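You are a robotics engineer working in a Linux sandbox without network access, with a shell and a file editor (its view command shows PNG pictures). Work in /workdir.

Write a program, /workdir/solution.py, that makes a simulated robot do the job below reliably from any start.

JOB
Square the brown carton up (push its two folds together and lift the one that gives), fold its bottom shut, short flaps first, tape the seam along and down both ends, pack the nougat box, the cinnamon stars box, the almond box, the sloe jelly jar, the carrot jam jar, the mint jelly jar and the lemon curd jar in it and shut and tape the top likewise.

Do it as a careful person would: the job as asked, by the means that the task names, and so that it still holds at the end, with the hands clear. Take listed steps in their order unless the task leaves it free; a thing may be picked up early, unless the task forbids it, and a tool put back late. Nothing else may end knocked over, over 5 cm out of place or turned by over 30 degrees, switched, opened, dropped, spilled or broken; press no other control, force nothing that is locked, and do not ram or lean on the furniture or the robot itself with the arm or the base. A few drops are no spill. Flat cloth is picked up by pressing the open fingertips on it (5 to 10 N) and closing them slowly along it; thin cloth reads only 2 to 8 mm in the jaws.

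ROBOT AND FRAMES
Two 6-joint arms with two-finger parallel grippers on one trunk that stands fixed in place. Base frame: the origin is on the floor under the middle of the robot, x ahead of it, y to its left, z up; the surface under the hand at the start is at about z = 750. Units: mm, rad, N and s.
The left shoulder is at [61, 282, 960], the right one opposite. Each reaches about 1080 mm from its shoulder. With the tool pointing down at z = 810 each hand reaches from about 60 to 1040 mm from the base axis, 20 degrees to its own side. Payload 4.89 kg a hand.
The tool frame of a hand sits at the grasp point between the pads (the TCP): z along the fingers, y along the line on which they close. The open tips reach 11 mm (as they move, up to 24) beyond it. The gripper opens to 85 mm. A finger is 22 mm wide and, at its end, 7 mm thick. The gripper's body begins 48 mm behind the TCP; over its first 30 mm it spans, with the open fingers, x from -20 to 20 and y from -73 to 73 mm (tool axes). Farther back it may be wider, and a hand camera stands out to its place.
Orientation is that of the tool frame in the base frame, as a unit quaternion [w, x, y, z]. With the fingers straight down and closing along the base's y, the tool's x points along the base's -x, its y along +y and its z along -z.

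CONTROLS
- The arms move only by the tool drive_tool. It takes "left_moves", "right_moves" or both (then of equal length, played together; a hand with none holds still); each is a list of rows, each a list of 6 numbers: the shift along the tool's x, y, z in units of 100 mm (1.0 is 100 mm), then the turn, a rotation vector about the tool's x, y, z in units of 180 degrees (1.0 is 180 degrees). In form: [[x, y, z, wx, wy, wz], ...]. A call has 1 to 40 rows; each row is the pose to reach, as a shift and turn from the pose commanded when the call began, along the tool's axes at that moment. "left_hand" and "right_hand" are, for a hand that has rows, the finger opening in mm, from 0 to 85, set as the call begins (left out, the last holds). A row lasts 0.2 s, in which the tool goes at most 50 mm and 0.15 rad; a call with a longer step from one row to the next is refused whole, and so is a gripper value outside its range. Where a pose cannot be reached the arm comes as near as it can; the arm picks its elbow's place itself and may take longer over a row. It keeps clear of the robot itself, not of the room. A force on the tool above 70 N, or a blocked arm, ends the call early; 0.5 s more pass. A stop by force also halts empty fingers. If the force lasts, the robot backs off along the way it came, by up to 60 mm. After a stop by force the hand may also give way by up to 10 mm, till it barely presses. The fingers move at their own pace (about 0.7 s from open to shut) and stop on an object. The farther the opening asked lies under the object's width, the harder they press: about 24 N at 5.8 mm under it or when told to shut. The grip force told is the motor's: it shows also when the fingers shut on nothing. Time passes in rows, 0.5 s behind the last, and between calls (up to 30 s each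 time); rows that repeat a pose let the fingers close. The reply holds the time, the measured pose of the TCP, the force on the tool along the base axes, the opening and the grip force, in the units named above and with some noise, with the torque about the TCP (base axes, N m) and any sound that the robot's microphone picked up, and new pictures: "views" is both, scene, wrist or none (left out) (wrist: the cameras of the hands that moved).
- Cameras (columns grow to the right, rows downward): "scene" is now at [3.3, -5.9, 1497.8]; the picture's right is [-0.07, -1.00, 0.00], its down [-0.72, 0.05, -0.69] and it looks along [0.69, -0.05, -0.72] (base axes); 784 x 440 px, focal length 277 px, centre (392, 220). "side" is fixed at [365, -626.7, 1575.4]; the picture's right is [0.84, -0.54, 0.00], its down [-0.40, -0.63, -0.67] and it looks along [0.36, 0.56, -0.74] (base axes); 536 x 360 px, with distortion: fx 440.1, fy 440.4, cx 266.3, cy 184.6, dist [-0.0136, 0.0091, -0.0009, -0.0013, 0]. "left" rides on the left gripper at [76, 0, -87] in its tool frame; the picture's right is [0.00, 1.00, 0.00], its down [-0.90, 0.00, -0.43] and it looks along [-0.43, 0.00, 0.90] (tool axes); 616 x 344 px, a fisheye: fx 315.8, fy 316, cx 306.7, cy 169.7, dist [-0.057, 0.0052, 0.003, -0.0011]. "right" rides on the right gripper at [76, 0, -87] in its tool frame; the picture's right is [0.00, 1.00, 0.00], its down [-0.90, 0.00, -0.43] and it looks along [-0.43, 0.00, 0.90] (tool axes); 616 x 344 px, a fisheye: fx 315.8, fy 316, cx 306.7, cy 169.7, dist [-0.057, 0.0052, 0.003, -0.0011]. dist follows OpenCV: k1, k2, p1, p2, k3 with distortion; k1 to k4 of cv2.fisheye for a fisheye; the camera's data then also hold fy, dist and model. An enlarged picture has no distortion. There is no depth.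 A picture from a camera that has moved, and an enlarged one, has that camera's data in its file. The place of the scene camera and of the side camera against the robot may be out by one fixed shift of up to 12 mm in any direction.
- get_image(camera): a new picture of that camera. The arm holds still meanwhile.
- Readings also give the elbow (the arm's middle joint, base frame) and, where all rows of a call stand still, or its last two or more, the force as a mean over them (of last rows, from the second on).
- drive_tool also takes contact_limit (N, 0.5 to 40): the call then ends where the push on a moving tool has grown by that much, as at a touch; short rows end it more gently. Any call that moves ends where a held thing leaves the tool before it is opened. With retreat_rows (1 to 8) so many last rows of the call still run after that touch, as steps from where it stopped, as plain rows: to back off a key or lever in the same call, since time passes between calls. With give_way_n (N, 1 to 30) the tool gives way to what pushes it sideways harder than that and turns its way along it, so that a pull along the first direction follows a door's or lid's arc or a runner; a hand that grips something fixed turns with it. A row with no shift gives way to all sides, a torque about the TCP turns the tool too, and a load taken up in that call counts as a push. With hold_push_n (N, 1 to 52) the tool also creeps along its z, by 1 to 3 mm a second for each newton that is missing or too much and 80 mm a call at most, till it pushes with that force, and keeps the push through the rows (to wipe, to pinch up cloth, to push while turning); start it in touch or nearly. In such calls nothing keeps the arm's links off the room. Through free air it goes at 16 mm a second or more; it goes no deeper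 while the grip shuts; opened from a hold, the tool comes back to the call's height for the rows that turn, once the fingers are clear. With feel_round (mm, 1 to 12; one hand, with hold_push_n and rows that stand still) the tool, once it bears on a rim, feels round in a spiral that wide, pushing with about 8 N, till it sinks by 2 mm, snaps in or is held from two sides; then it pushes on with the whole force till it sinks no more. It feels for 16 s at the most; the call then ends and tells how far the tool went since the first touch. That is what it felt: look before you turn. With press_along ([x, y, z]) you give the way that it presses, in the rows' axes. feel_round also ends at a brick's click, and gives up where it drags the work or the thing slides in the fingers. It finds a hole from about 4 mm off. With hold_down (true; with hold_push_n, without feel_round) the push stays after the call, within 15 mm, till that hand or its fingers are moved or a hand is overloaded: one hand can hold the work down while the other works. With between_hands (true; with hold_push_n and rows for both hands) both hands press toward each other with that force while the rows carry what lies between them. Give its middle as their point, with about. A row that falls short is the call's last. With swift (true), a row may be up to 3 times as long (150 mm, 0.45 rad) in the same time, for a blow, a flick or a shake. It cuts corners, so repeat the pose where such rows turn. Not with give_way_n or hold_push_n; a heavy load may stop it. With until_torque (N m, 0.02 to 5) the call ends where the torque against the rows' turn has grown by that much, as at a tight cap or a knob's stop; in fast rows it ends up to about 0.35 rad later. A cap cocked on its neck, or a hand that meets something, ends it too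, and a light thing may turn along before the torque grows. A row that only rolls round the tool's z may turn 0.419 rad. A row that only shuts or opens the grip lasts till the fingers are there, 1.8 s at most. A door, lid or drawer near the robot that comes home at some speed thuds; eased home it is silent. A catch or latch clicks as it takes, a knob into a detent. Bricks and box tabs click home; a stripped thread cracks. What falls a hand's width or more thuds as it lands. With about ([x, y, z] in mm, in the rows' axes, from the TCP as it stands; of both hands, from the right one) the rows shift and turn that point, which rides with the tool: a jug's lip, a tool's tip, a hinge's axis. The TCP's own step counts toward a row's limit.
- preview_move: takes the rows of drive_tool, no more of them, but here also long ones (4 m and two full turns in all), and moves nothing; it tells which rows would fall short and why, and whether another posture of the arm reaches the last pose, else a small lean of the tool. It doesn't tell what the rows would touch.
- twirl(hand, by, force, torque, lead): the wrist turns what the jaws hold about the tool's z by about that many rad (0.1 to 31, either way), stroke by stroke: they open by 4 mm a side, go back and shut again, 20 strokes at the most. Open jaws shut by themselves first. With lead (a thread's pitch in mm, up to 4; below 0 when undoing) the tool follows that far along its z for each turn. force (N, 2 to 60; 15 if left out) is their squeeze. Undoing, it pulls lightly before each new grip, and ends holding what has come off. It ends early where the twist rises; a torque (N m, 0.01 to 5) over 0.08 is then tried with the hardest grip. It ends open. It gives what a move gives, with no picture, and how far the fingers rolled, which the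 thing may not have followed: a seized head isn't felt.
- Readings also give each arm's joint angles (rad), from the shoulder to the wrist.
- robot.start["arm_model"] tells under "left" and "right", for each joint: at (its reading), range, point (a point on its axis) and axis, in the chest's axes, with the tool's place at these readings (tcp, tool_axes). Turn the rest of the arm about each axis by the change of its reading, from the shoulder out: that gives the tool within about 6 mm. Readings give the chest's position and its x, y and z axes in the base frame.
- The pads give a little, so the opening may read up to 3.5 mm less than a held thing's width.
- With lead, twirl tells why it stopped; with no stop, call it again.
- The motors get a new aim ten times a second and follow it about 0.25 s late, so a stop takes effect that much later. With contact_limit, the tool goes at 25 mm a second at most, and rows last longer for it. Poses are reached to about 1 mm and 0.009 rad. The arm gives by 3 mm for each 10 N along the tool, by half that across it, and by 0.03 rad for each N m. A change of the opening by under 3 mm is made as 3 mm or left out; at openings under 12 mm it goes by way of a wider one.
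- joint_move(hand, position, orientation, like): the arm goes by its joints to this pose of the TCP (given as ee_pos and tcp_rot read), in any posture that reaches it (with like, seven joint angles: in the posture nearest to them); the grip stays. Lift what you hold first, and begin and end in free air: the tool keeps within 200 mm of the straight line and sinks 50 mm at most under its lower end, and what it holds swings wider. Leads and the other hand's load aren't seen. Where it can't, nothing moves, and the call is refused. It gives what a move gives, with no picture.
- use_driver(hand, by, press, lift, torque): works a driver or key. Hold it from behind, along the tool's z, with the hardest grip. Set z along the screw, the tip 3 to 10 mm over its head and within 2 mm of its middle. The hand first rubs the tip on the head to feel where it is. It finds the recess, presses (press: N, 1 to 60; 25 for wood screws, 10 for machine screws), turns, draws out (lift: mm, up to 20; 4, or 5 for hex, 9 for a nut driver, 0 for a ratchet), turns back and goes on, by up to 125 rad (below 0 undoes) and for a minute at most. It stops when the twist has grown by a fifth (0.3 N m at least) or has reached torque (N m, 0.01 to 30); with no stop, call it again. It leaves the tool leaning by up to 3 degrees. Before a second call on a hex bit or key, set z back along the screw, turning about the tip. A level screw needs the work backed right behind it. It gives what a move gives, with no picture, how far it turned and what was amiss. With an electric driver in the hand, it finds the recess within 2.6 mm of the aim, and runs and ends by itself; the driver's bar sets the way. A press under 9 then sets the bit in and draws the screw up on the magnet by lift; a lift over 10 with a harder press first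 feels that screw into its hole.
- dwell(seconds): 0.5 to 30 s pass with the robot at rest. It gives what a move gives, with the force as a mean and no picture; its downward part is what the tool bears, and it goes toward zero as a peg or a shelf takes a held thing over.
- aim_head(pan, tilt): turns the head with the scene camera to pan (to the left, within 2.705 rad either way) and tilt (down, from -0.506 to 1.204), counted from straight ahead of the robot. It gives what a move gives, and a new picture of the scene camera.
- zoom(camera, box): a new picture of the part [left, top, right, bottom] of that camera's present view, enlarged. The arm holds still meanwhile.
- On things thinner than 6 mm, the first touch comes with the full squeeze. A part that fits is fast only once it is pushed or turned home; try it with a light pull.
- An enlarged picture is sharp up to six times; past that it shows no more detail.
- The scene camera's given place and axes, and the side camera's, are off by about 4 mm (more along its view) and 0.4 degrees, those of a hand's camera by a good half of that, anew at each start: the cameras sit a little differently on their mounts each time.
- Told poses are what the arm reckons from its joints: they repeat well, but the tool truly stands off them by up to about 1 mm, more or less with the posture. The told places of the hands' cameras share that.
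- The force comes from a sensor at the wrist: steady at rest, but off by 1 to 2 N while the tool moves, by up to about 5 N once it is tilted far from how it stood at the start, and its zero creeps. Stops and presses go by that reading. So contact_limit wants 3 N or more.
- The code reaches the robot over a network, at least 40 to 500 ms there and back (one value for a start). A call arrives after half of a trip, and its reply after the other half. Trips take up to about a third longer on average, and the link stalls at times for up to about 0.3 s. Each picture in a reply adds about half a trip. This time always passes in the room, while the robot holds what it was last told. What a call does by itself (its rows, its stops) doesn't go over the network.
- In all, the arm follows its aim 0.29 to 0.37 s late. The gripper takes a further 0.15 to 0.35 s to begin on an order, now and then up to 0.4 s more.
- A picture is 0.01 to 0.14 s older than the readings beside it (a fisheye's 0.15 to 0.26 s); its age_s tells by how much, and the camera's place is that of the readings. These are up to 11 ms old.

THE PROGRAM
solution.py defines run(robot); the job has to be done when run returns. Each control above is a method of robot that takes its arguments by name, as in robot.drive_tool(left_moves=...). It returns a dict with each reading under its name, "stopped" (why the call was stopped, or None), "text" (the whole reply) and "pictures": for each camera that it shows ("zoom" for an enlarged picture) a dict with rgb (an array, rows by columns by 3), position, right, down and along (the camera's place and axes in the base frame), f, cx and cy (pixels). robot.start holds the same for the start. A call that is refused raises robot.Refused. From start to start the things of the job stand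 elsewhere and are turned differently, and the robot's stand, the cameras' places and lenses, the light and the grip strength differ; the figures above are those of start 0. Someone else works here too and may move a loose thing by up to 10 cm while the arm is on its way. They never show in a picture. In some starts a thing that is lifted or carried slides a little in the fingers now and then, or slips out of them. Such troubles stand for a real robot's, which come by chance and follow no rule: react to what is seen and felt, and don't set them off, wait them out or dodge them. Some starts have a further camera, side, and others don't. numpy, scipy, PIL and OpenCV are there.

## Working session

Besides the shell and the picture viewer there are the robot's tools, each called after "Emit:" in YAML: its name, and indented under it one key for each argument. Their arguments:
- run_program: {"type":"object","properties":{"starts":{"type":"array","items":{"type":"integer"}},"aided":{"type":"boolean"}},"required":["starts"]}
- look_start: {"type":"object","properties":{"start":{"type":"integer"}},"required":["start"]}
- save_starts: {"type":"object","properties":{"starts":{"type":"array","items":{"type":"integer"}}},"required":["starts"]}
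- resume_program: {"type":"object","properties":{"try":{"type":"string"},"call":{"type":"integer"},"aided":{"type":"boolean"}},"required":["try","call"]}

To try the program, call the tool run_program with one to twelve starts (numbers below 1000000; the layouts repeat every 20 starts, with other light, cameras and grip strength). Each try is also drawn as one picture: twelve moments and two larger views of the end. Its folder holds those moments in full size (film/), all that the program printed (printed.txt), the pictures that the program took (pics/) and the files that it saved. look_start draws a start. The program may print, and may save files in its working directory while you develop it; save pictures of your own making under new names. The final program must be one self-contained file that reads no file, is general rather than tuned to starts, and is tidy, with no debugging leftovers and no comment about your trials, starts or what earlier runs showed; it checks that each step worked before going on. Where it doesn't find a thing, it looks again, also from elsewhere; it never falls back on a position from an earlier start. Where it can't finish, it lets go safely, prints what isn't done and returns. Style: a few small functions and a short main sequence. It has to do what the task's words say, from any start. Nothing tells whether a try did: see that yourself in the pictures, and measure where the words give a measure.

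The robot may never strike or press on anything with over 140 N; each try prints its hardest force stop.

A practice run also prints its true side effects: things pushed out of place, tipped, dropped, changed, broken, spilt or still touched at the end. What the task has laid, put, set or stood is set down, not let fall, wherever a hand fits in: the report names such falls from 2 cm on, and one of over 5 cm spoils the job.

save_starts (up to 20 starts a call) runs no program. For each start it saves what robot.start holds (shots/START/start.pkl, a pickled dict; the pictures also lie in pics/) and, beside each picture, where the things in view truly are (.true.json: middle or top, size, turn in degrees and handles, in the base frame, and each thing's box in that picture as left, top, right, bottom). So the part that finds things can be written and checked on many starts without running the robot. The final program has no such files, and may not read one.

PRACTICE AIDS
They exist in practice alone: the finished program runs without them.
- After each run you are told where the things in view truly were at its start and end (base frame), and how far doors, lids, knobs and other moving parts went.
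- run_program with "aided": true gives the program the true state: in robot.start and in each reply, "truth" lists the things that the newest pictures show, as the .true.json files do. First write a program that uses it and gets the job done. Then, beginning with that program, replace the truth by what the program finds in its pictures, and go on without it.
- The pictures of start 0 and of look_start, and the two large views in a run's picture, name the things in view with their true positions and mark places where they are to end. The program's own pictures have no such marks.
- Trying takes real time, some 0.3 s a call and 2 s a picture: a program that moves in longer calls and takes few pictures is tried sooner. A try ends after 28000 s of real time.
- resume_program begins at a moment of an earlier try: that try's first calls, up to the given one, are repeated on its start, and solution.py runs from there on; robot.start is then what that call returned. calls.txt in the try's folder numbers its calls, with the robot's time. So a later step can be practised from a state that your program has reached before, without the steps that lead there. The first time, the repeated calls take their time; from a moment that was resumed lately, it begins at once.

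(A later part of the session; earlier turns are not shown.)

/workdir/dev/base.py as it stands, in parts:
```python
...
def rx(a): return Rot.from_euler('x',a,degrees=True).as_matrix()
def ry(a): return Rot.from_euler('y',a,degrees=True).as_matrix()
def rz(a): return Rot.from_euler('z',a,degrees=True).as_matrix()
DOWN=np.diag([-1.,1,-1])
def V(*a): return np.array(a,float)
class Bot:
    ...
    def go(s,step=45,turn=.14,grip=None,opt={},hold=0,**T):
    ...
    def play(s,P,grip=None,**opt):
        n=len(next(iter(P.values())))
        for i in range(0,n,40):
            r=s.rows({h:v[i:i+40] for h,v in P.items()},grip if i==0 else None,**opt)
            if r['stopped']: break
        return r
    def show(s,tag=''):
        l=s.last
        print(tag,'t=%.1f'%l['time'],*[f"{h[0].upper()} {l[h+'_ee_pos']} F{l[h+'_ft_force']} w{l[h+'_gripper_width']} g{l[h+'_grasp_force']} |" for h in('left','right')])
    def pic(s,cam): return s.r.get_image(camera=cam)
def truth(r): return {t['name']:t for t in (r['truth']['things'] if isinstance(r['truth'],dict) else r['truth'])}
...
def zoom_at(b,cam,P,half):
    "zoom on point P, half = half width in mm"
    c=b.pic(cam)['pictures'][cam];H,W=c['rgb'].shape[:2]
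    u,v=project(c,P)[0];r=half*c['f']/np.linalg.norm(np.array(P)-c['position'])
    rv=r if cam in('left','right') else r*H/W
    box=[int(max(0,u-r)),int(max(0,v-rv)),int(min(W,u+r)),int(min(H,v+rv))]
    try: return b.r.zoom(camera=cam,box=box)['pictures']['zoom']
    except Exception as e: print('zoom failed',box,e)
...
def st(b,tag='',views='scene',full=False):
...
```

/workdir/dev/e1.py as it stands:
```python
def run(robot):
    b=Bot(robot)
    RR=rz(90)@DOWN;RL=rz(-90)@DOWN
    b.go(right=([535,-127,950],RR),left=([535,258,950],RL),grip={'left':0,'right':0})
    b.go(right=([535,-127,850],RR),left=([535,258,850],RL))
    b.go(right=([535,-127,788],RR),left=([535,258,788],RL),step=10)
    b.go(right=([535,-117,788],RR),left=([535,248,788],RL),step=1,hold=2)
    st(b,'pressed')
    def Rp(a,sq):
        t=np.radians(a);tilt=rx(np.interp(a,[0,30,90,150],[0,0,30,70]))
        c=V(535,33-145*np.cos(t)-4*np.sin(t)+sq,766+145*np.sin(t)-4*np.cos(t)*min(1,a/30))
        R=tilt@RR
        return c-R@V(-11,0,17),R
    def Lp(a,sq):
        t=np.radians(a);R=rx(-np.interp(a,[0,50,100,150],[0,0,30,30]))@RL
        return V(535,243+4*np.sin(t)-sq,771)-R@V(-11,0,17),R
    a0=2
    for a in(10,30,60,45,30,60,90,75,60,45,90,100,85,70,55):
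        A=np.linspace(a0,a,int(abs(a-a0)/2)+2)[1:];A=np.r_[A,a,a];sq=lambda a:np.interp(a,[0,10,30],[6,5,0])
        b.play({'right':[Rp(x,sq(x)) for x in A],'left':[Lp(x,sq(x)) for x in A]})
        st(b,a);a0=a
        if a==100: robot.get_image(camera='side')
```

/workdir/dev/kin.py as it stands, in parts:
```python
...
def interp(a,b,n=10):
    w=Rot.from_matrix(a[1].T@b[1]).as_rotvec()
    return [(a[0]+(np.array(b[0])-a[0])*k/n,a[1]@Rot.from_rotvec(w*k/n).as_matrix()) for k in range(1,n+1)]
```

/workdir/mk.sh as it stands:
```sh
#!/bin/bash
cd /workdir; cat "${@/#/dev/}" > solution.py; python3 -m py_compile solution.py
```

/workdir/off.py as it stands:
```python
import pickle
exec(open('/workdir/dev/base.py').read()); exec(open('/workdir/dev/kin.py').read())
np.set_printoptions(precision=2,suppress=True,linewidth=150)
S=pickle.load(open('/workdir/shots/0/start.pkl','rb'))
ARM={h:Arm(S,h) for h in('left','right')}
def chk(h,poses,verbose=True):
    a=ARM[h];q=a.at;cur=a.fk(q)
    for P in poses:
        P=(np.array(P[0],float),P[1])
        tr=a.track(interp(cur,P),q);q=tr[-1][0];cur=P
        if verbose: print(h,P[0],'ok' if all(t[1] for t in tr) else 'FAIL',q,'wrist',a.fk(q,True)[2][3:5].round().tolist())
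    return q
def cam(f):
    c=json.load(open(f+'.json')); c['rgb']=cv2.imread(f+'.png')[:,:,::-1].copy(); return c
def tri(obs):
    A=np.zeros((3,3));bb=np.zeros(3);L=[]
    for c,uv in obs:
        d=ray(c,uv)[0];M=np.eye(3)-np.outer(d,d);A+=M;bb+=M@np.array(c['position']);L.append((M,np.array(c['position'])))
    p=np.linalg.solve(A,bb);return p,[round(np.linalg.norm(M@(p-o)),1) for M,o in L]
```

Emit:
run_program:
  starts: [3]
  aided: true

```text
start 3: the program ran to its end; ended at 65 s after 36 calls; force stops 0; side effects: pc carton left is still touched; pc carton right is still touched; picture: runs/007_start3/film.png
truly, at the start (base frame, mm): brown carton middle [555.0, 137.0, 764.0], turned -90.0 degrees; nougat box middle [554.0, -358.0, 792.0], turned 146.0 degrees; brown carton inside top [513.0, 137.0, 838.0], turned -90.0 degrees; cinnamon stars box middle [653.0, -330.0, 792.0], turned -90.0 degrees; almond box middle [715.0, -362.0, 792.0], turned 73.0 degrees; sloe jelly jar middle [574.0, 397.0, 794.0], turned 143.0 degrees; carrot jam jar middle [469.0, 359.0, 794.0], turned 117.0 degrees; mint jelly jar middle [706.0, 366.0, 794.0], turned 158.0 degrees; lemon curd jar middle [692.0, 292.0, 794.0], turned -84.0 degrees; red tape gun middle [558.0, -204.0, 791.0], turned 3.0 degrees; brown carton back wall middle [555.0, -8.0, 773.0], turned to 178.0 degrees (shut 90.0, open 0.0); brown carton back bottom flap middle [470.0, -7.0, 773.0], turned to 0.0 degrees (shut 90.0, open 0.0); brown carton back top flap middle [640.0, -8.0, 773.0], turned to 0.0 degrees (shut 90.0, open 0.0); brown carton left top flap middle [636.0, 170.0, 770.0], turned to 0.0 degrees (shut 90.0, open 0.0); parcel work board middle [565.0, 20.0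, 756.0], turned -90.0 degrees; brown carton left wall middle [555.0, 170.0, 770.0], turned to 2.0 degrees (shut 90.0, open 0.0)
truly, at the end (base frame, mm): brown carton middle [558.0, 155.0, 816.0], turned -89.0 degrees; nougat box middle [554.0, -358.0, 792.0], turned 146.0 degrees; brown carton inside top [515.0, 192.0, 880.0], turned -89.0 degrees; cinnamon stars box middle [653.0, -330.0, 792.0], turned -90.0 degrees; almond box middle [715.0, -362.0, 792.0], turned 73.0 degrees; sloe jelly jar middle [574.0, 397.0, 794.0], turned 143.0 degrees; carrot jam jar middle [469.0, 359.0, 794.0], turned 117.0 degrees; mint jelly jar middle [706.0, 366.0, 794.0], turned 158.0 degrees; lemon curd jar middle [692.0, 292.0, 794.0], turned -84.0 degrees; brown carton right wall middle [559.0, 2.0, 906.0], turned to 2.0 degrees (shut 90.0, open 0.0); brown carton left wall middle [557.0, 187.0, 805.0], turned to 2.0 degrees (shut 90.0, open 0.0); brown carton right bottom flap middle [478.0, 2.0, 906.0], turned to -0.0 degrees (shut 90.0, open 0.0); brown carton left bottom flap middle [476.0, 186.0, 805.0], turned to 0.0 degrees (shut 90.0, open 0.0); brown carton back wall middle [559.0, 34.0, 895.0], turned to 178.0 degrees (shut 90.0, open 0.0); brown carton back bottom flap middle [474.0, 33.0, 895.0], turned to 0.0 degrees (shut 90.0, open 0.0); brown carton left top flap middle [638.0, 187.0, 805.0], turned to 0.0 degrees (shut 90.0, open 0.0)
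truly, parts that move: brown carton back wall turns from 90 (shut) to 0 (open) degrees: 178 at the start, 178 to 178 on the way, 178 at the end; brown carton back bottom flap turns from 90 (shut) to 0 (open) degrees: 0 at the start, 0 to 0 on the way, 0 at the end; brown carton back top flap turns from 90 (shut) to 0 (open) degrees: 0 at the start, 0 to 0 on the way, 0 at the end; brown carton left top flap turns from 90 (shut) to 0 (open) degrees: 0 at the start, 0 to 0 on the way, 0 at the end; brown carton left wall turns from 90 (shut) to 0 (open) degrees: 2 at the start, 2 to 2 on the way, 2 at the end; brown carton left bottom flap turns from 90 (shut) to 0 (open) degrees: 0 at the start, 0 to 0 on the way, 0 at the end; brown carton front bottom flap turns from 90 (shut) to 0 (open) degrees: -0 at the start, -0 to -0 on the way, -0 at the end; brown carton right bottom flap turns from 90 (shut) to 0 (open) degrees: -0 at the start, -0 to -0 on the way, -0 at the end
 y-90 t26 carton inside[514, 182, 876] y-90 t lw=2[556, 182, 801] Kw=178
30 t=27.5 L [535.2, 256.5, 788.0] F[0.0, 1.0, -0.2] w0.0 g23.0 | R [534.6, -105.4, 852.7] F[-0.2, -1.0, 0.9] w0.0 g23.3 |
      carton[556, 145, 798] y-90 t19 carton inside[514, 170, 868] y-90 t lw=2[556, 178, 794] Kw=178
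60 t=32.2 L [534.8, 259.6, 786.9] F[0.2, 0.1, 0.6] w0.0 g22.7 | R [535.2, -58.3, 903.3] F[-0.6, -2.7, 0.2] w0.0 g26.7 |
      carton[556, 156, 819] y-90 t32 carton inside[513, 195, 882] y-90 t lw=2[556, 187, 807] Kw=178
90 t=37.0 L [534.8, 266.7, 788.1] F[-3.7, 5.5, 16.9] w0.0 g23.0 | R [534.4, 10.6, 920.7] F[0.6, -2.1, 0.7] w0.0 g27.0 |
      carton[556, 169, 833] y-90 t42 carton inside[513, 219, 889] y-90 t Kw=178 lw=2[556, 198, 816]
75 t=40.1 L [536.2, 262.6, 789.0] F[-0.2, 1.7, 10.0] w0.0 g23.3 | R [534.8, -25.4, 917.3] F[0.0, -1.8, 0.8] w0.0 g26.4 |
      carton[556, 163, 828] y-90 t38 carton inside[514, 208, 886] y-90 t lw=2[556, 192, 813] Kw=178
60 t=43.3 L [535.3, 259.8, 786.7] F[0.0, 0.2, 0.3] w0.0 g25.5 | R [535.1, -57.9, 903.1] F[-0.2, -1.3, 0.5] w0.0 g27.2 |
      carton[556, 156, 819] y-90 t32 carton inside[514, 195, 882] y-90 t lw=2[556, 187, 807] Kw=178
45 t=46.4 L [535.1, 257.8, 788.1] F[-0.2, 0.7, 0.3] w0.0 g22.8 | R [534.7, -85.3, 881.1] F[-0.7, -1.2, 1.1] w0.0 g27.0 |
      carton[556, 151, 809] y-90 t26 carton inside[514, 183, 876] y-90 t lw=2[556, 183, 801] Kw=178
90 t=52.6 L [535.7, 266.8, 788.2] F[-3.6, 5.6, 17.0] w0.0 g23.1 | R [534.9, 11.2, 920.5] F[0.5, -2.7, 0.2] w0.0 g26.6 |
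      carton[556, 169, 833] y-90 t42 carton inside[514, 219, 889] y-90 t Kw=178 lw=2[556, 198, 816]
100 t=55.3 L [535.5, 269.2, 787.9] F[-2.6, 6.9, 21.4] w0.0 g22.5 | R [534.7, 35.6, 917.0] F[0.3, -2.4, -0.4] w0.0 g26.8 |
      carton[556, 173, 834] y-90 t43 carton inside[514, 223, 889] y-90 t Kw=178 lw=2[556, 201, 817]
85 t=58.8 L [536.1, 264.8, 789.4] F[-0.4, 4.3, 15.4] w0.0 g22.6 | R [534.3, -1.0, 920.1] F[0.3, -2.1, 0.6] w0.0 g26.3 |
      carton[557, 168, 832] y-90 t41 carton inside[515, 217, 888] y-90 t Kw=178 lw=2[557, 197, 815]
70 t=61.9 L [536.2, 262.2, 790.4] F[-0.2, 3.0, 12.3] w0.0 g23.0 | R [534.6, -36.2, 913.4] F[0.3, -2.8, 0.4] w0.0 g26.8 |
      carton[557, 162, 825] y-90 t36 carton inside[515, 205, 885] y-90 t lw=2[557, 192, 811] Kw=178
55 t=65.0 L [536.3, 258.7, 791.9] F[0.7, 2.5, 10.8] w0.0 g22.3 | R [534.5, -67.9, 896.8] F[0.3, -3.6, 1.9] w0.0 g26.3 |
      carton[558, 155, 816] y-89 t30 carton inside[515, 192, 880] y-89 t lw=2[557, 187, 805] Kw=178
```

```bash
cd /workdir; cat $(ls -d runs/* | tail -1)/printed.txt | head -24| cut -c1-200
```

```text
pressed t=10.2 L [535.1, 253.8, 788.6] F[-1.4, 19.0, 2.9] w0.0 g22.8 | R [534.9, -122.5, 787.9] F[0.2, -18.5, 2.1] w0.0 g23.0 |
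      carton[555, 139, 764] y-90 t0 carton inside[513, 139, 838] y-90 t lw=2[556, 171, 770] Kw=178
10 t=12.7 L [535.6, 254.3, 788.4] F[-0.7, 15.3, 2.5] w0.0 g22.7 | R [535.0, -121.1, 806.6] F[-0.3, -16.5, -0.1] w0.0 g22.7 |
      carton[556, 139, 769] y-90 t3 carton inside[514, 143, 843] y-90 t lw=2[556, 172, 774] Kw=178
30 t=16.4 L [535.0, 260.3, 788.2] F[0.8, 13.4, 0.2] w0.0 g23.3 | R [535.1, -110.3, 851.9] F[-0.8, -15.7, 2.4] w0.0 g22.9 |
      carton[555, 146, 783] y-90 t10 carton inside[513, 160, 856] y-90 t lw=2[555, 179, 783] Kw=178
60 t=21.2 L [535.0, 259.7, 787.0] F[0.1, 1.0, 0.5] w0.0 g22.7 | R [535.3, -58.2, 902.8] F[0.1, -2.2, -0.3] w0.0 g26.2 |
      carton[556, 156, 819] y-90 t32 carton inside[514, 195, 882] y-90 t lw=2[556, 187, 807] Kw=178
45 t=24.3 L [535.4, 257.2, 787.8] F[-0.1, 0.6, -0.1] w0.0 g23.3 | R [535.0, -85.3, 881.0] F[0.0, -1.8, 0.6] w0.0 g23.2 |
      carton[556, 150, 809] y-90 t26 carton inside[514, 182, 876] y-90 t lw=2[556, 182, 801] Kw=178
30 t=27.5 L [535.2, 256.5, 788.0] F[0.0, 1.0, -0.2] w0.0 g23.0 | R [534.6, -105.4, 852.7] F[-0.2, -1.0, 0.9] w0.0 g23.3 |
      carton[556, 145, 798] y-90 t19 carton inside[514, 170, 868] y-90 t lw=2[556, 178, 794] Kw=178
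60 t=32.2 L [534.8, 259.6, 786.9] F[0.2, 0.1, 0.6] w0.0 g22.7 | R [535.2, -58.3, 903.3] F[-0.6, -2.7, 0.2] w0.0 g26.7 |
      carton[556, 156, 819] y-90 t32 carton inside[513, 195, 882] y-90 t lw=2[556, 187, 807] Kw=178
90 t=37.0 L [534.8, 266.7, 788.1] F[-3.7, 5.5, 16.9] w0.0 g23.0 | R [534.4, 10.6, 920.7] F[0.6, -2.1, 0.7] w0.0 g27.0 |
      carton[556, 169, 833] y-90 t42 carton inside[513, 219, 889] y-90 t Kw=178 lw=2[556, 198, 816]
75 t=40.1 L [536.2, 262.6, 789.0] F[-0.2, 1.7, 10.0] w0.0 g23.3 | R [534.8, -25.4, 917.3] F[0.0, -1.8, 0.8] w0.0 g26.4 |
      carton[556, 163, 828] y-90 t38 carton inside[514, 208, 886] y-90 t lw=2[556, 192, 813] Kw=178
60 t=43.3 L [535.3, 259.8, 786.7] F[0.0, 0.2, 0.3] w0.0 g25.5 | R [535.1, -57.9, 903.1] F[-0.2, -1.3, 0.5] w0.0 g27.2 |
      carton[556, 156, 819] y-90 t32 carton inside[514, 195, 882] y-90 t lw=2[556, 187, 807] Kw=178
45 t=46.4 L [535.1, 257.8, 788.1] F[-0.2, 0.7, 0.3] w0.0 g22.8 | R [534.7, -85.3, 881.1] F[-0.7, -1.2, 1.1] w0.0 g27.0 |
      carton[556, 151, 809] y-90 t26 carton inside[514, 183, 876] y-90 t lw=2[556, 183, 801] Kw=178
90 t=52.6 L [535.7, 266.8, 788.2] F[-3.6, 5.6, 17.0] w0.0 g23.1 | R [534.9, 11.2, 920.5] F[0.5, -2.7, 0.2] w0.0 g26.6 |
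      carton[556, 169, 833] y-90 t42 carton inside[514, 219, 889] y-90 t Kw=178 lw=2[556, 198, 816]
```

```bash
cd /workdir; python3 - <<'E'
s=open('dev/e1.py').read()
s=s.replace("[535,-117,788]","[535,-112,788]").replace("[535,248,788]","[535,243,788]").replace("[0,10,30],[6,5,0]","[0,6,14,30],[11,10,5,0]").replace("for a in(10,30,60,45,30,60,90,75,60,45,90,100,85,70,55)","for a in(6,14,30,60,45,30,90,75,60,100,85,70)").replace("int(abs(a-a0)/2)","int(abs(a-a0)/(.4 if a<15 else 2))")
open('dev/e1.py','w').write(s)
E
./mk.sh base.py e1.py
```

```text
(no output)
```

Emit:
run_program:
  starts: [3]
  aided: true

```text
start 3: the program ran to its end; ended at 62 s after 30 calls; force stops 0; side effects: parcel board is still touched; pc carton left is still touched; pc carton right is still touched; picture: runs/008_start3/film.png
truly, at the start (base frame, mm): brown carton middle [555.0, 137.0, 764.0], turned -90.0 degrees; nougat box middle [554.0, -358.0, 792.0], turned 146.0 degrees; brown carton inside top [513.0, 137.0, 838.0], turned -90.0 degrees; cinnamon stars box middle [653.0, -330.0, 792.0], turned -90.0 degrees; almond box middle [715.0, -362.0, 792.0], turned 73.0 degrees; sloe jelly jar middle [574.0, 397.0, 794.0], turned 143.0 degrees; carrot jam jar middle [469.0, 359.0, 794.0], turned 117.0 degrees; mint jelly jar middle [706.0, 366.0, 794.0], turned 158.0 degrees; lemon curd jar middle [692.0, 292.0, 794.0], turned -84.0 degrees; red tape gun middle [558.0, -204.0, 791.0], turned 3.0 degrees; brown carton back wall middle [555.0, -8.0, 773.0], turned to 178.0 degrees (shut 90.0, open 0.0); brown carton back bottom flap middle [470.0, -7.0, 773.0], turned to 0.0 degrees (shut 90.0, open 0.0); brown carton back top flap middle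 [640.0, -8.0, 773.0], turned to 0.0 degrees (shut 90.0, open 0.0); brown carton left top flap middle [636.0, 170.0, 770.0], turned to 0.0 degrees (shut 90.0, open 0.0); parcel work board middle [565.0, 20.0, 756.0], turned -90.0 degrees; brown carton left wall middle [555.0, 170.0, 770.0], turned to 2.0 degrees (shut 90.0, open 0.0)
truly, at the end (base frame, mm): brown carton middle [557.0, 149.0, 810.0], turned -90.0 degrees; nougat box middle [554.0, -358.0, 792.0], turned 146.0 degrees; brown carton inside top [515.0, 181.0, 876.0], turned -90.0 degrees; cinnamon stars box middle [653.0, -330.0, 792.0], turned -90.0 degrees; almond box middle [715.0, -362.0, 792.0], turned 73.0 degrees; sloe jelly jar middle [574.0, 397.0, 794.0], turned 143.0 degrees; carrot jam jar middle [469.0, 359.0, 794.0], turned 117.0 degrees; mint jelly jar middle [706.0, 366.0, 794.0], turned 158.0 degrees; lemon curd jar middle [692.0, 292.0, 794.0], turned -84.0 degrees; brown carton right wall middle [558.0, 9.0, 913.0], turned to 25.1 degrees (shut 90.0, open 0.0); brown carton right bottom flap middle [477.0, 8.0, 913.0], turned to -0.0 degrees (shut 90.0, open 0.0); brown carton left wall middle [557.0, 200.0, 823.0], turned to 25.1 degrees (shut 90.0, open 0.0); brown carton left bottom flap middle [476.0, 200.0, 823.0], turned to 0.0 degrees (shut 90.0, open 0.0); brown carton back wall middle [558.0, 60.0, 927.0], turned to 154.9 degrees (shut 90.0, open 0.0); brown carton right top flap middle [639.0, 9.0, 913.0], turned to -0.0 degrees (shut 90.0, open 0.0); brown carton back bottom flap middle [473.0, 60.0, 927.0], turned to 0.0 degrees (shut 90.0, open 0.0)
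truly, parts that move: brown carton back wall turns from 90 (shut) to 0 (open) degrees: 178 at the start, 137.9 to 178 on the way, 154.9 at the end; brown carton back bottom flap turns from 90 (shut) to 0 (open) degrees: 0 at the start, 0 to 0 on the way, 0 at the end; brown carton back top flap turns from 90 (shut) to 0 (open) degrees: 0 at the start, 0 to 0 on the way, 0 at the end; brown carton left top flap turns from 90 (shut) to 0 (open) degrees: 0 at the start, 0 to 0 on the way, 0 at the end; brown carton left wall turns from 90 (shut) to 0 (open) degrees: 2 at the start, 2 to 42.1 on the way, 25.1 at the end; brown carton left bottom flap turns from 90 (shut) to 0 (open) degrees: 0 at the start, 0 to 0 on the way, 0 at the end; brown carton front bottom flap turns from 90 (shut) to 0 (open) degrees: -0 at the start, -0 to -0 on the way, 0 at the end; brown carton right bottom flap turns from 90 (shut) to 0 (open) degrees: -0 at the start, -0 to -0 on the way, -0 at the end
carton inside[513, 139, 838] y-90 t lw=5[556, 172, 774] Kw=175
14 t=20.6 L [535.5, 254.3, 788.2] F[-0.7, 13.7, 0.0] w0.0 g22.9 | R [535.5, -119.3, 815.7] F[-0.5, -15.0, 0.7] w0.0 g23.6 |
      carton[556, 139, 764] y-90 t0 carton inside[513, 139, 838] y-90 t lw=13[556, 174, 784] Kw=167
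30 t=24.0 L [535.0, 258.1, 788.0] F[0.0, 6.8, 0.0] w0.0 g22.8 | R [535.0, -107.6, 851.8] F[-0.3, -8.9, 1.0] w0.0 g22.8 |
      carton[555, 142, 768] y-90 t2 carton inside[513, 145, 842] y-90 t lw=22[555, 182, 797] Kw=158
60 t=28.7 L [535.3, 259.9, 786.8] F[0.5, 1.0, 0.3] w0.0 g23.1 | R [535.1, -57.9, 904.0] F[0.0, -2.7, 0.8] w0.0 g23.1 |
      carton[556, 142, 784] y-90 t11 carton inside[514, 156, 857] y-90 t lw=42[556, 203, 825] Kw=138
45 t=31.9 L [535.2, 257.3, 787.9] F[-0.4, 0.7, -0.1] w0.0 g23.2 | R [534.9, -85.1, 881.2] F[-0.5, -1.5, 0.1] w0.0 g23.1 |
      carton[556, 142, 784] y-90 t11 carton inside[514, 156, 857] y-90 t lw=28[556, 190, 813] Kw=152
30 t=35.0 L [535.0, 256.2, 788.1] F[-0.3, 0.6, 0.1] w0.0 g22.7 | R [534.6, -105.6, 851.6] F[-0.3, -1.8, 0.5] w0.0 g23.3 |
      carton[555, 139, 765] y-90 t1 carton inside[513, 141, 840] y-90 t lw=28[555, 182, 803] Kw=152
90 t=42.8 L [535.5, 266.7, 788.1] F[-1.5, 6.5, 15.7] w0.0 g23.1 | R [534.3, 11.2, 920.8] F[0.0, -1.9, 0.6] w0.0 g27.0 |
      carton[557, 152, 812] y-90 t27 carton inside[515, 186, 878] y-90 t lw=37[557, 216, 831] Kw=143
75 t=45.9 L [535.7, 262.5, 787.8] F[0.3, 1.6, 7.1] w0.0 g23.5 | R [534.6, -25.2, 916.4] F[0.1, -1.4, 0.4] w0.0 g26.6 |
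      carton[557, 148, 808] y-90 t25 carton inside[515, 179, 875] y-90 t lw=32[557, 206, 827] Kw=148
60 t=49.1 L [535.5, 259.7, 786.9] F[-0.4, 0.7, 0.2] w0.0 g22.7 | R [535.2, -58.0, 902.9] F[0.0, -2.9, 1.3] w0.0 g26.2 |
      carton[557, 145, 796] y-90 t18 carton inside[515, 167, 867] y-90 t lw=32[557, 200, 822] Kw=148
100 t=54.8 L [535.7, 269.2, 788.0] F[-1.8, 10.2, 20.8] w0.0 g22.9 | R [535.4, 33.3, 919.6] F[0.2, -10.3, 5.7] w0.0 g23.1 |
      carton[557, 161, 822] y-90 t34 carton inside[515, 203, 884] y-90 t Kw=156 lw=24[557, 213, 828]
85 t=58.3 L [535.6, 265.0, 788.1] F[0.2, 4.6, 13.1] w0.0 g22.1 | R [534.4, -1.1, 920.5] F[0.3, -1.8, 0.2] w0.0 g26.2 |
      carton[557, 156, 819] y-90 t32 carton inside[515, 194, 882] y-90 t lw=24[557, 207, 826] Kw=156
70 t=61.4 L [535.7, 260.9, 787.6] F[2.7, -0.6, 4.4] w0.0 g23.2 | R [535.2, -36.9, 913.2] F[0.1, -1.9, 0.9] w0.0 g26.7 |
      carton[557, 149, 810] y-90 t26 carton inside[515, 181, 877] y-90 t lw=25[557, 200, 823] Kw=155
```

```bash
cd /workdir; cat $(ls -d runs/* | tail -1)/printed.txt | head -8| cut -c1-200
```

```text
pressed t=11.1 L [535.5, 253.5, 788.6] F[-0.8, 32.3, 3.1] w0.0 g22.8 | R [535.2, -122.1, 788.3] F[-0.8, -34.7, 3.8] w0.0 g23.0 |
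      carton[556, 139, 764] y-90 t0 carton inside[514, 139, 838] y-90 t lw=2[556, 171, 770] Kw=178
6 t=14.9 L [535.4, 253.6, 788.6] F[0.5, 29.8, 2.7] w0.0 g23.1 | R [534.9, -121.5, 796.9] F[-0.4, -30.7, 0.5] w0.0 g22.7 |
      carton[556, 139, 764] y-90 t0 carton inside[513, 139, 838] y-90 t lw=5[556, 172, 774] Kw=175
14 t=20.6 L [535.5, 254.3, 788.2] F[-0.7, 13.7, 0.0] w0.0 g22.9 | R [535.5, -119.3, 815.7] F[-0.5, -15.0, 0.7] w0.0 g23.6 |
      carton[556, 139, 764] y-90 t0 carton inside[513, 139, 838] y-90 t lw=13[556, 174, 784] Kw=167
30 t=24.0 L [535.0, 258.1, 788.0] F[0.0, 6.8, 0.0] w0.0 g22.8 | R [535.0, -107.6, 851.8] F[-0.3, -8.9, 1.0] w0.0 g22.8 |
      carton[555, 142, 768] y-90 t2 carton inside[513, 145, 842] y-90 t lw=22[555, 182, 797] Kw=158
```

```bash
cd /workdir; cat >> dev/base.py <<'E'
import time
T0=time.time()
def offset(robot): return V(*truth(robot.start)['brown carton inside']['top'])-V(613,137,838)
def gun_grasp(beta,back,flip):
    "tool pose in the gun frame (origin roller centre)"
    R=ry(-beta)@DOWN
    if flip: R=R@rz(180)
    return V(-back,33.3,0),R
def gun_R(alpha):
    "gun upright, travelling to -X, handle alpha above the surface"
    a=np.radians(alpha);x=V(np.cos(a),0,-np.sin(a));z=V(0,-1,0)
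    return np.array([x,np.cross(z,x),z]).T
def mul(A,B): return A[0]+A[1]@B[0],A[1]@B[1]
def inv(A): return -A[1].T@A[0],A[1].T
E
sed -i "s/print(tag,'t=%.1f'%l\['time'\],/print(tag,'t=%.1f w=%.0f'%(l['time'],time.time()-T0),/" dev/base.py
python3 - <<'E'
exec(open('/workdir/off.py').read())
G0=(V(802,-247,791),rz(3))
for beta,back,flip in[(30,195,0),(45,220,0),(45,195,1)]:
    g=gun_grasp(beta,back,flip);print(beta,flip)
    P=mul(G0,g);up=(P[0]+V(0,0,250),P[1])
    pre=[(up[0],rz(-90)@DOWN),(up[0],rz(-177)@DOWN)] if flip else []
    chk('right',pre+[up,P,up]+[mul((V(x,0,z),gun_R(a)),g) for x,z,a in[(720,900,60),(760,830,130),(700,870,80),(550,830,20)]])
E
```

```text
30 0
right [ 605.52 -223.95 1041.  ] ok [0.13 0.03 2.03 2.58 1.61 0.07] wrist [[415.0, -367.0, 1201.0], [399.0, -241.0, 1201.0]]
right [ 605.52 -223.95  791.  ] ok [0.13 0.56 2.24 3.32 1.61 0.07] wrist [[415.0, -367.0, 951.0], [399.0, -241.0, 951.0]]
right [ 605.52 -223.95 1041.  ] ok [0.13 0.03 2.03 2.58 1.61 0.07] wrist [[415.0, -367.0, 1201.0], [399.0, -241.0, 1201.0]]
right [ 651.34    0.   1085.52] ok [0.14 0.39 1.81 2.9  0.61 1.79] wrist [[533.0, -346.0, 1125.0], [515.0, -220.0, 1125.0]]
right [910.85   0.   957.97] FAIL [ 0.08  1.44 -0.07  0.8   0.47  1.71] wrist [[862.0, -348.0, 1096.0], [851.0, -221.0, 1096.0]]
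right [ 698.93    0.   1067.82] FAIL [ 0.12  1.98 -1.57  0.78  0.56  1.8 ] wrist [[601.0, -347.0, 1151.0], [585.0, -221.0, 1151.0]]
right [378.15   0.   927.99] FAIL [ 0.33  3.06 -2.51  1.88  0.84  1.72] wrist [[283.0, -337.0, 872.0], [243.0, -217.0, 872.0]]
45 0
right [ 580.56 -225.26 1041.  ] ok [ 0.14 -0.01  2.25  3.02  1.63  0.06] wrist [[358.0, -370.0, 1142.0], [340.0, -244.0, 1142.0]]
right [ 580.56 -225.26  791.  ] ok [0.14 0.71 2.37 3.86 1.63 0.06] wrist [[358.0, -370.0, 892.0], [340.0, -244.0, 892.0]]
right [ 580.56 -225.26 1041.  ] ok [ 0.14 -0.01  2.25  3.02  1.63  0.06] wrist [[358.0, -370.0, 1142.0], [340.0, -244.0, 1142.0]]
right [ 638.84    0.   1107.18] ok [0.22 0.26 1.78 2.73 0.91 1.81] wrist [[506.0, -312.0, 1192.0], [478.0, -188.0, 1192.0]]
right [926.92   0.   977.12] FAIL [ 0.12  1.44 -0.19  0.66  0.71  1.71] wrist [[848.0, -322.0, 1137.0], [833.0, -195.0, 1137.0]]
right [ 694.59    0.   1092.44] FAIL [ 0.18  1.81 -1.46  0.69  0.83  1.82] wrist [[596.0, -313.0, 1227.0], [572.0, -188.0, 1227.0]]
right [354.66   0.   936.54] FAIL [ 0.58  2.99 -2.57  1.74  1.34  1.77] wrist [[243.0, -291.0, 898.0], [173.0, -185.0, 898.0]]
45 1
right [ 605.52 -223.95 1041.  ] ok [0.11 0.2  1.62 1.81 1.57 1.68] wrist [[520.0, -361.0, 1283.0], [506.0, -235.0, 1283.0]]
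right [ 605.52 -223.95 1041.  ] FAIL [0.11 0.2  1.61 1.81 1.57 3.2 ] wrist [[520.0, -361.0, 1283.0], [506.0, -235.0, 1283.0]]
right [ 605.52 -223.95 1041.  ] FAIL [0.14 0.04 2.2  3.02 1.63 3.2 ] wrist [[382.0, -368.0, 1142.0], [365.0, -243.0, 1142.0]]
right [ 605.52 -223.95  791.  ] FAIL [0.14 0.72 2.31 3.8  1.63 3.2 ] wrist [[382.0, -368.0, 892.0], [365.0, -243.0, 892.0]]
right [ 605.52 -223.95 1041.  ] FAIL [0.14 0.04 2.2  3.02 1.63 3.2 ] wrist [[382.0, -368.0, 1142.0], [365.0, -243.0, 1142.0]]
right [ 651.34    0.   1085.52] FAIL [0.22 0.31 1.78 2.77 0.91 4.95] wrist [[517.0, -312.0, 1171.0], [490.0, -188.0, 1171.0]]
right [910.85   0.   957.97] FAIL [ 0.12  1.4  -0.06  0.75  0.71  4.86] wrist [[853.0, -319.0, 1125.0], [839.0, -193.0, 1125.0]]
right [ 698.93    0.   1067.82] FAIL [0.18 0.45 1.49 2.28 0.83 4.96] wrist [[600.0, -313.0, 1203.0], [577.0, -188.0, 1203.0]]
right [378.15   0.   927.99] FAIL [0.53 0.72 2.53 4.57 1.3  4.89] wrist [[260.0, -293.0, 890.0], [196.0, -184.0, 890.0]]
```

```bash
cd /workdir; cat > dev/e1.py <<'E'
def tq(b,h='right'): print('     torque',b.last[h+'_ft_torque'],[l for l in b.last['text'].split('\n') if 'sound' in l.lower() or 'heard' in l.lower()])
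def expA(b,o):
    RR=rz(90)@DOWN;RL=rz(-90)@DOWN;X=535
    b.go(right=([X,-127,950],RR),left=([X,258,950],RL),grip={'left':0,'right':0})
    b.play({'right':[(V(X,-127,z),RR) for z in(900,850,820,800,790,788)],'left':[(V(X,258,z),RL) for z in(900,850,820,800,790,788)]})
    b.go(right=([X,-112,788],RR),left=([X,243,788],RL),step=2,hold=1);b.show('pressed')
    def Rp(a,sq):
        t=np.radians(a);R=rx(-np.interp(a,[0,8,25,50],[0,0,15,25]))@RR
        return V(X,33-145*np.cos(t)-2*np.sin(t)+sq,766+145*np.sin(t))-R@V(-11,0,14),R
    def Lp(a,sq): return V(X,254+4*np.sin(np.radians(a))-sq,788),RL
    sq=lambda a:np.interp(a,[0,6,14,30],[11,10,5,0])
    A=[3,3.5,4,5,6,7,8,10,12,14,17,20,23,26,30,34,38,42,46,50,54,58,58]
    b.play({'right':[Rp(x,sq(x)) for x in A],'left':[Lp(x,sq(x)) for x in A]})
    st(b,58)
    A=[54,50,45,40,35]
    b.play({'right':[Rp(x,-4*i) for i,x in enumerate(A)],'left':[Lp(x,-i) for i,x in enumerate(A)]})
    T=st(b,'rel')
    y0=T['brown carton inside']['top'][1]-104
    R=ry(-50)@DOWN@rz(0)
    b.go(left=([X,270,950],RL))
    R=ry(-50)@DOWN@rz(90)
    b.go(left=([370,y0+110,900],R))
    R=ry(-40)@DOWN
    tip=V(455,y0+80,766)
    b.go(left=(tip+V(-30,0,40)-R@V(11,0,24),R))
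    b.go(left=(tip+V(0,0,5)-R@V(11,0,24),R),step=15)
    b.go(left=(tip+V(0,0,-5)-R@V(11,0,24),R),step=3,hold=1)
    st(b,'pin')
    def Rp(a):
        t=np.radians(a)
        if a<=90: return V(X+20,y0-145*np.cos(t)-4*np.sin(t)-11,766+145*np.sin(t)+5),RR
        return V(X+20,y0-128*np.cos(t)-4*np.sin(t)-11,766+128*np.sin(t)-4*np.cos(t)+24),RR
    a0=35
    for a,back in((90,55),(115,75),(140,95)):
        b.play({'right':[Rp(x) for x in list(range(a0,a+1,5))+[a,a]]});st(b,a)
        b.play({'right':[Rp(x) for x in list(range(a,back-1,-5))]});st(b,back);a0=back
    b.r.dwell(seconds=3);st(b,'later')
def expB(b,o,beta,back):
    G0=(V(802,-247,791)+o,rz(3));g=gun_grasp(beta,back,0);P=mul(G0,g)
    b.go(right=(P[0]-P[1][:,2]*100,P[1]),left=(V(655,200,850)+o,rz(-90)@DOWN),grip={'right':50,'left':0});b.show('above');tq(b)
    b.go(right=P,left=(V(655,200,792)+o,None),step=25,hold=1);b.show('at');tq(b)
    b.go(right=P,left=(V(655,200,792)+o,None),grip={'right':0},hold=4);b.show('shut');tq(b)
    b.go(right=(P[0]+V(0,0,120),None),step=20,hold=2);st(b,'lifted',full=True);tq(b)
    up=lambda x,z,a:mul((V(x,-30,z)+o,gun_R(a)),g)
    b.go(right=up(700,830,70),hold=2);st(b,'upright',full=True);tq(b)
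    zoom_at(b,'scene',V(700,-30,900)+o,200)
    b.go(right=up(700,775,70),step=4,opt=dict(contact_limit=6));b.show('touch');tq(b)
    z=mul(b.cmd['right'],inv(g))[0][2]-1.5
    for x in(680,650,620):
        b.go(right=up(x,z,70),step=8,hold=2);b.show(x);tq(b)
    zoom_at(b,'side',V(660,-30,780)+o,120)
    b.go(right=up(620,z+30,70),step=8,hold=2);b.show('up');tq(b)
    zoom_at(b,'side',V(660,-30,780)+o,120)
    for a in(100,120,140):
        b.go(right=up(620,z+30,a),step=30,hold=2);b.show(a);tq(b)
    zoom_at(b,'side',V(660,-30,780)+o,120)
    b.go(right=up(590,z+60,140),step=10,hold=2);st(b,'away',full=True);tq(b)
    zoom_at(b,'side',V(660,-30,780)+o,120)
def run(robot):
    b=Bot(robot);o=offset(robot);o[2]=0
    if o[1]>20: expB(b,o,45,220)
    elif o[0]<-50: expA(b,o)
    else: expB(b,o,30,195)
E
./mk.sh base.py e1.py
```

```text
(no output)
```

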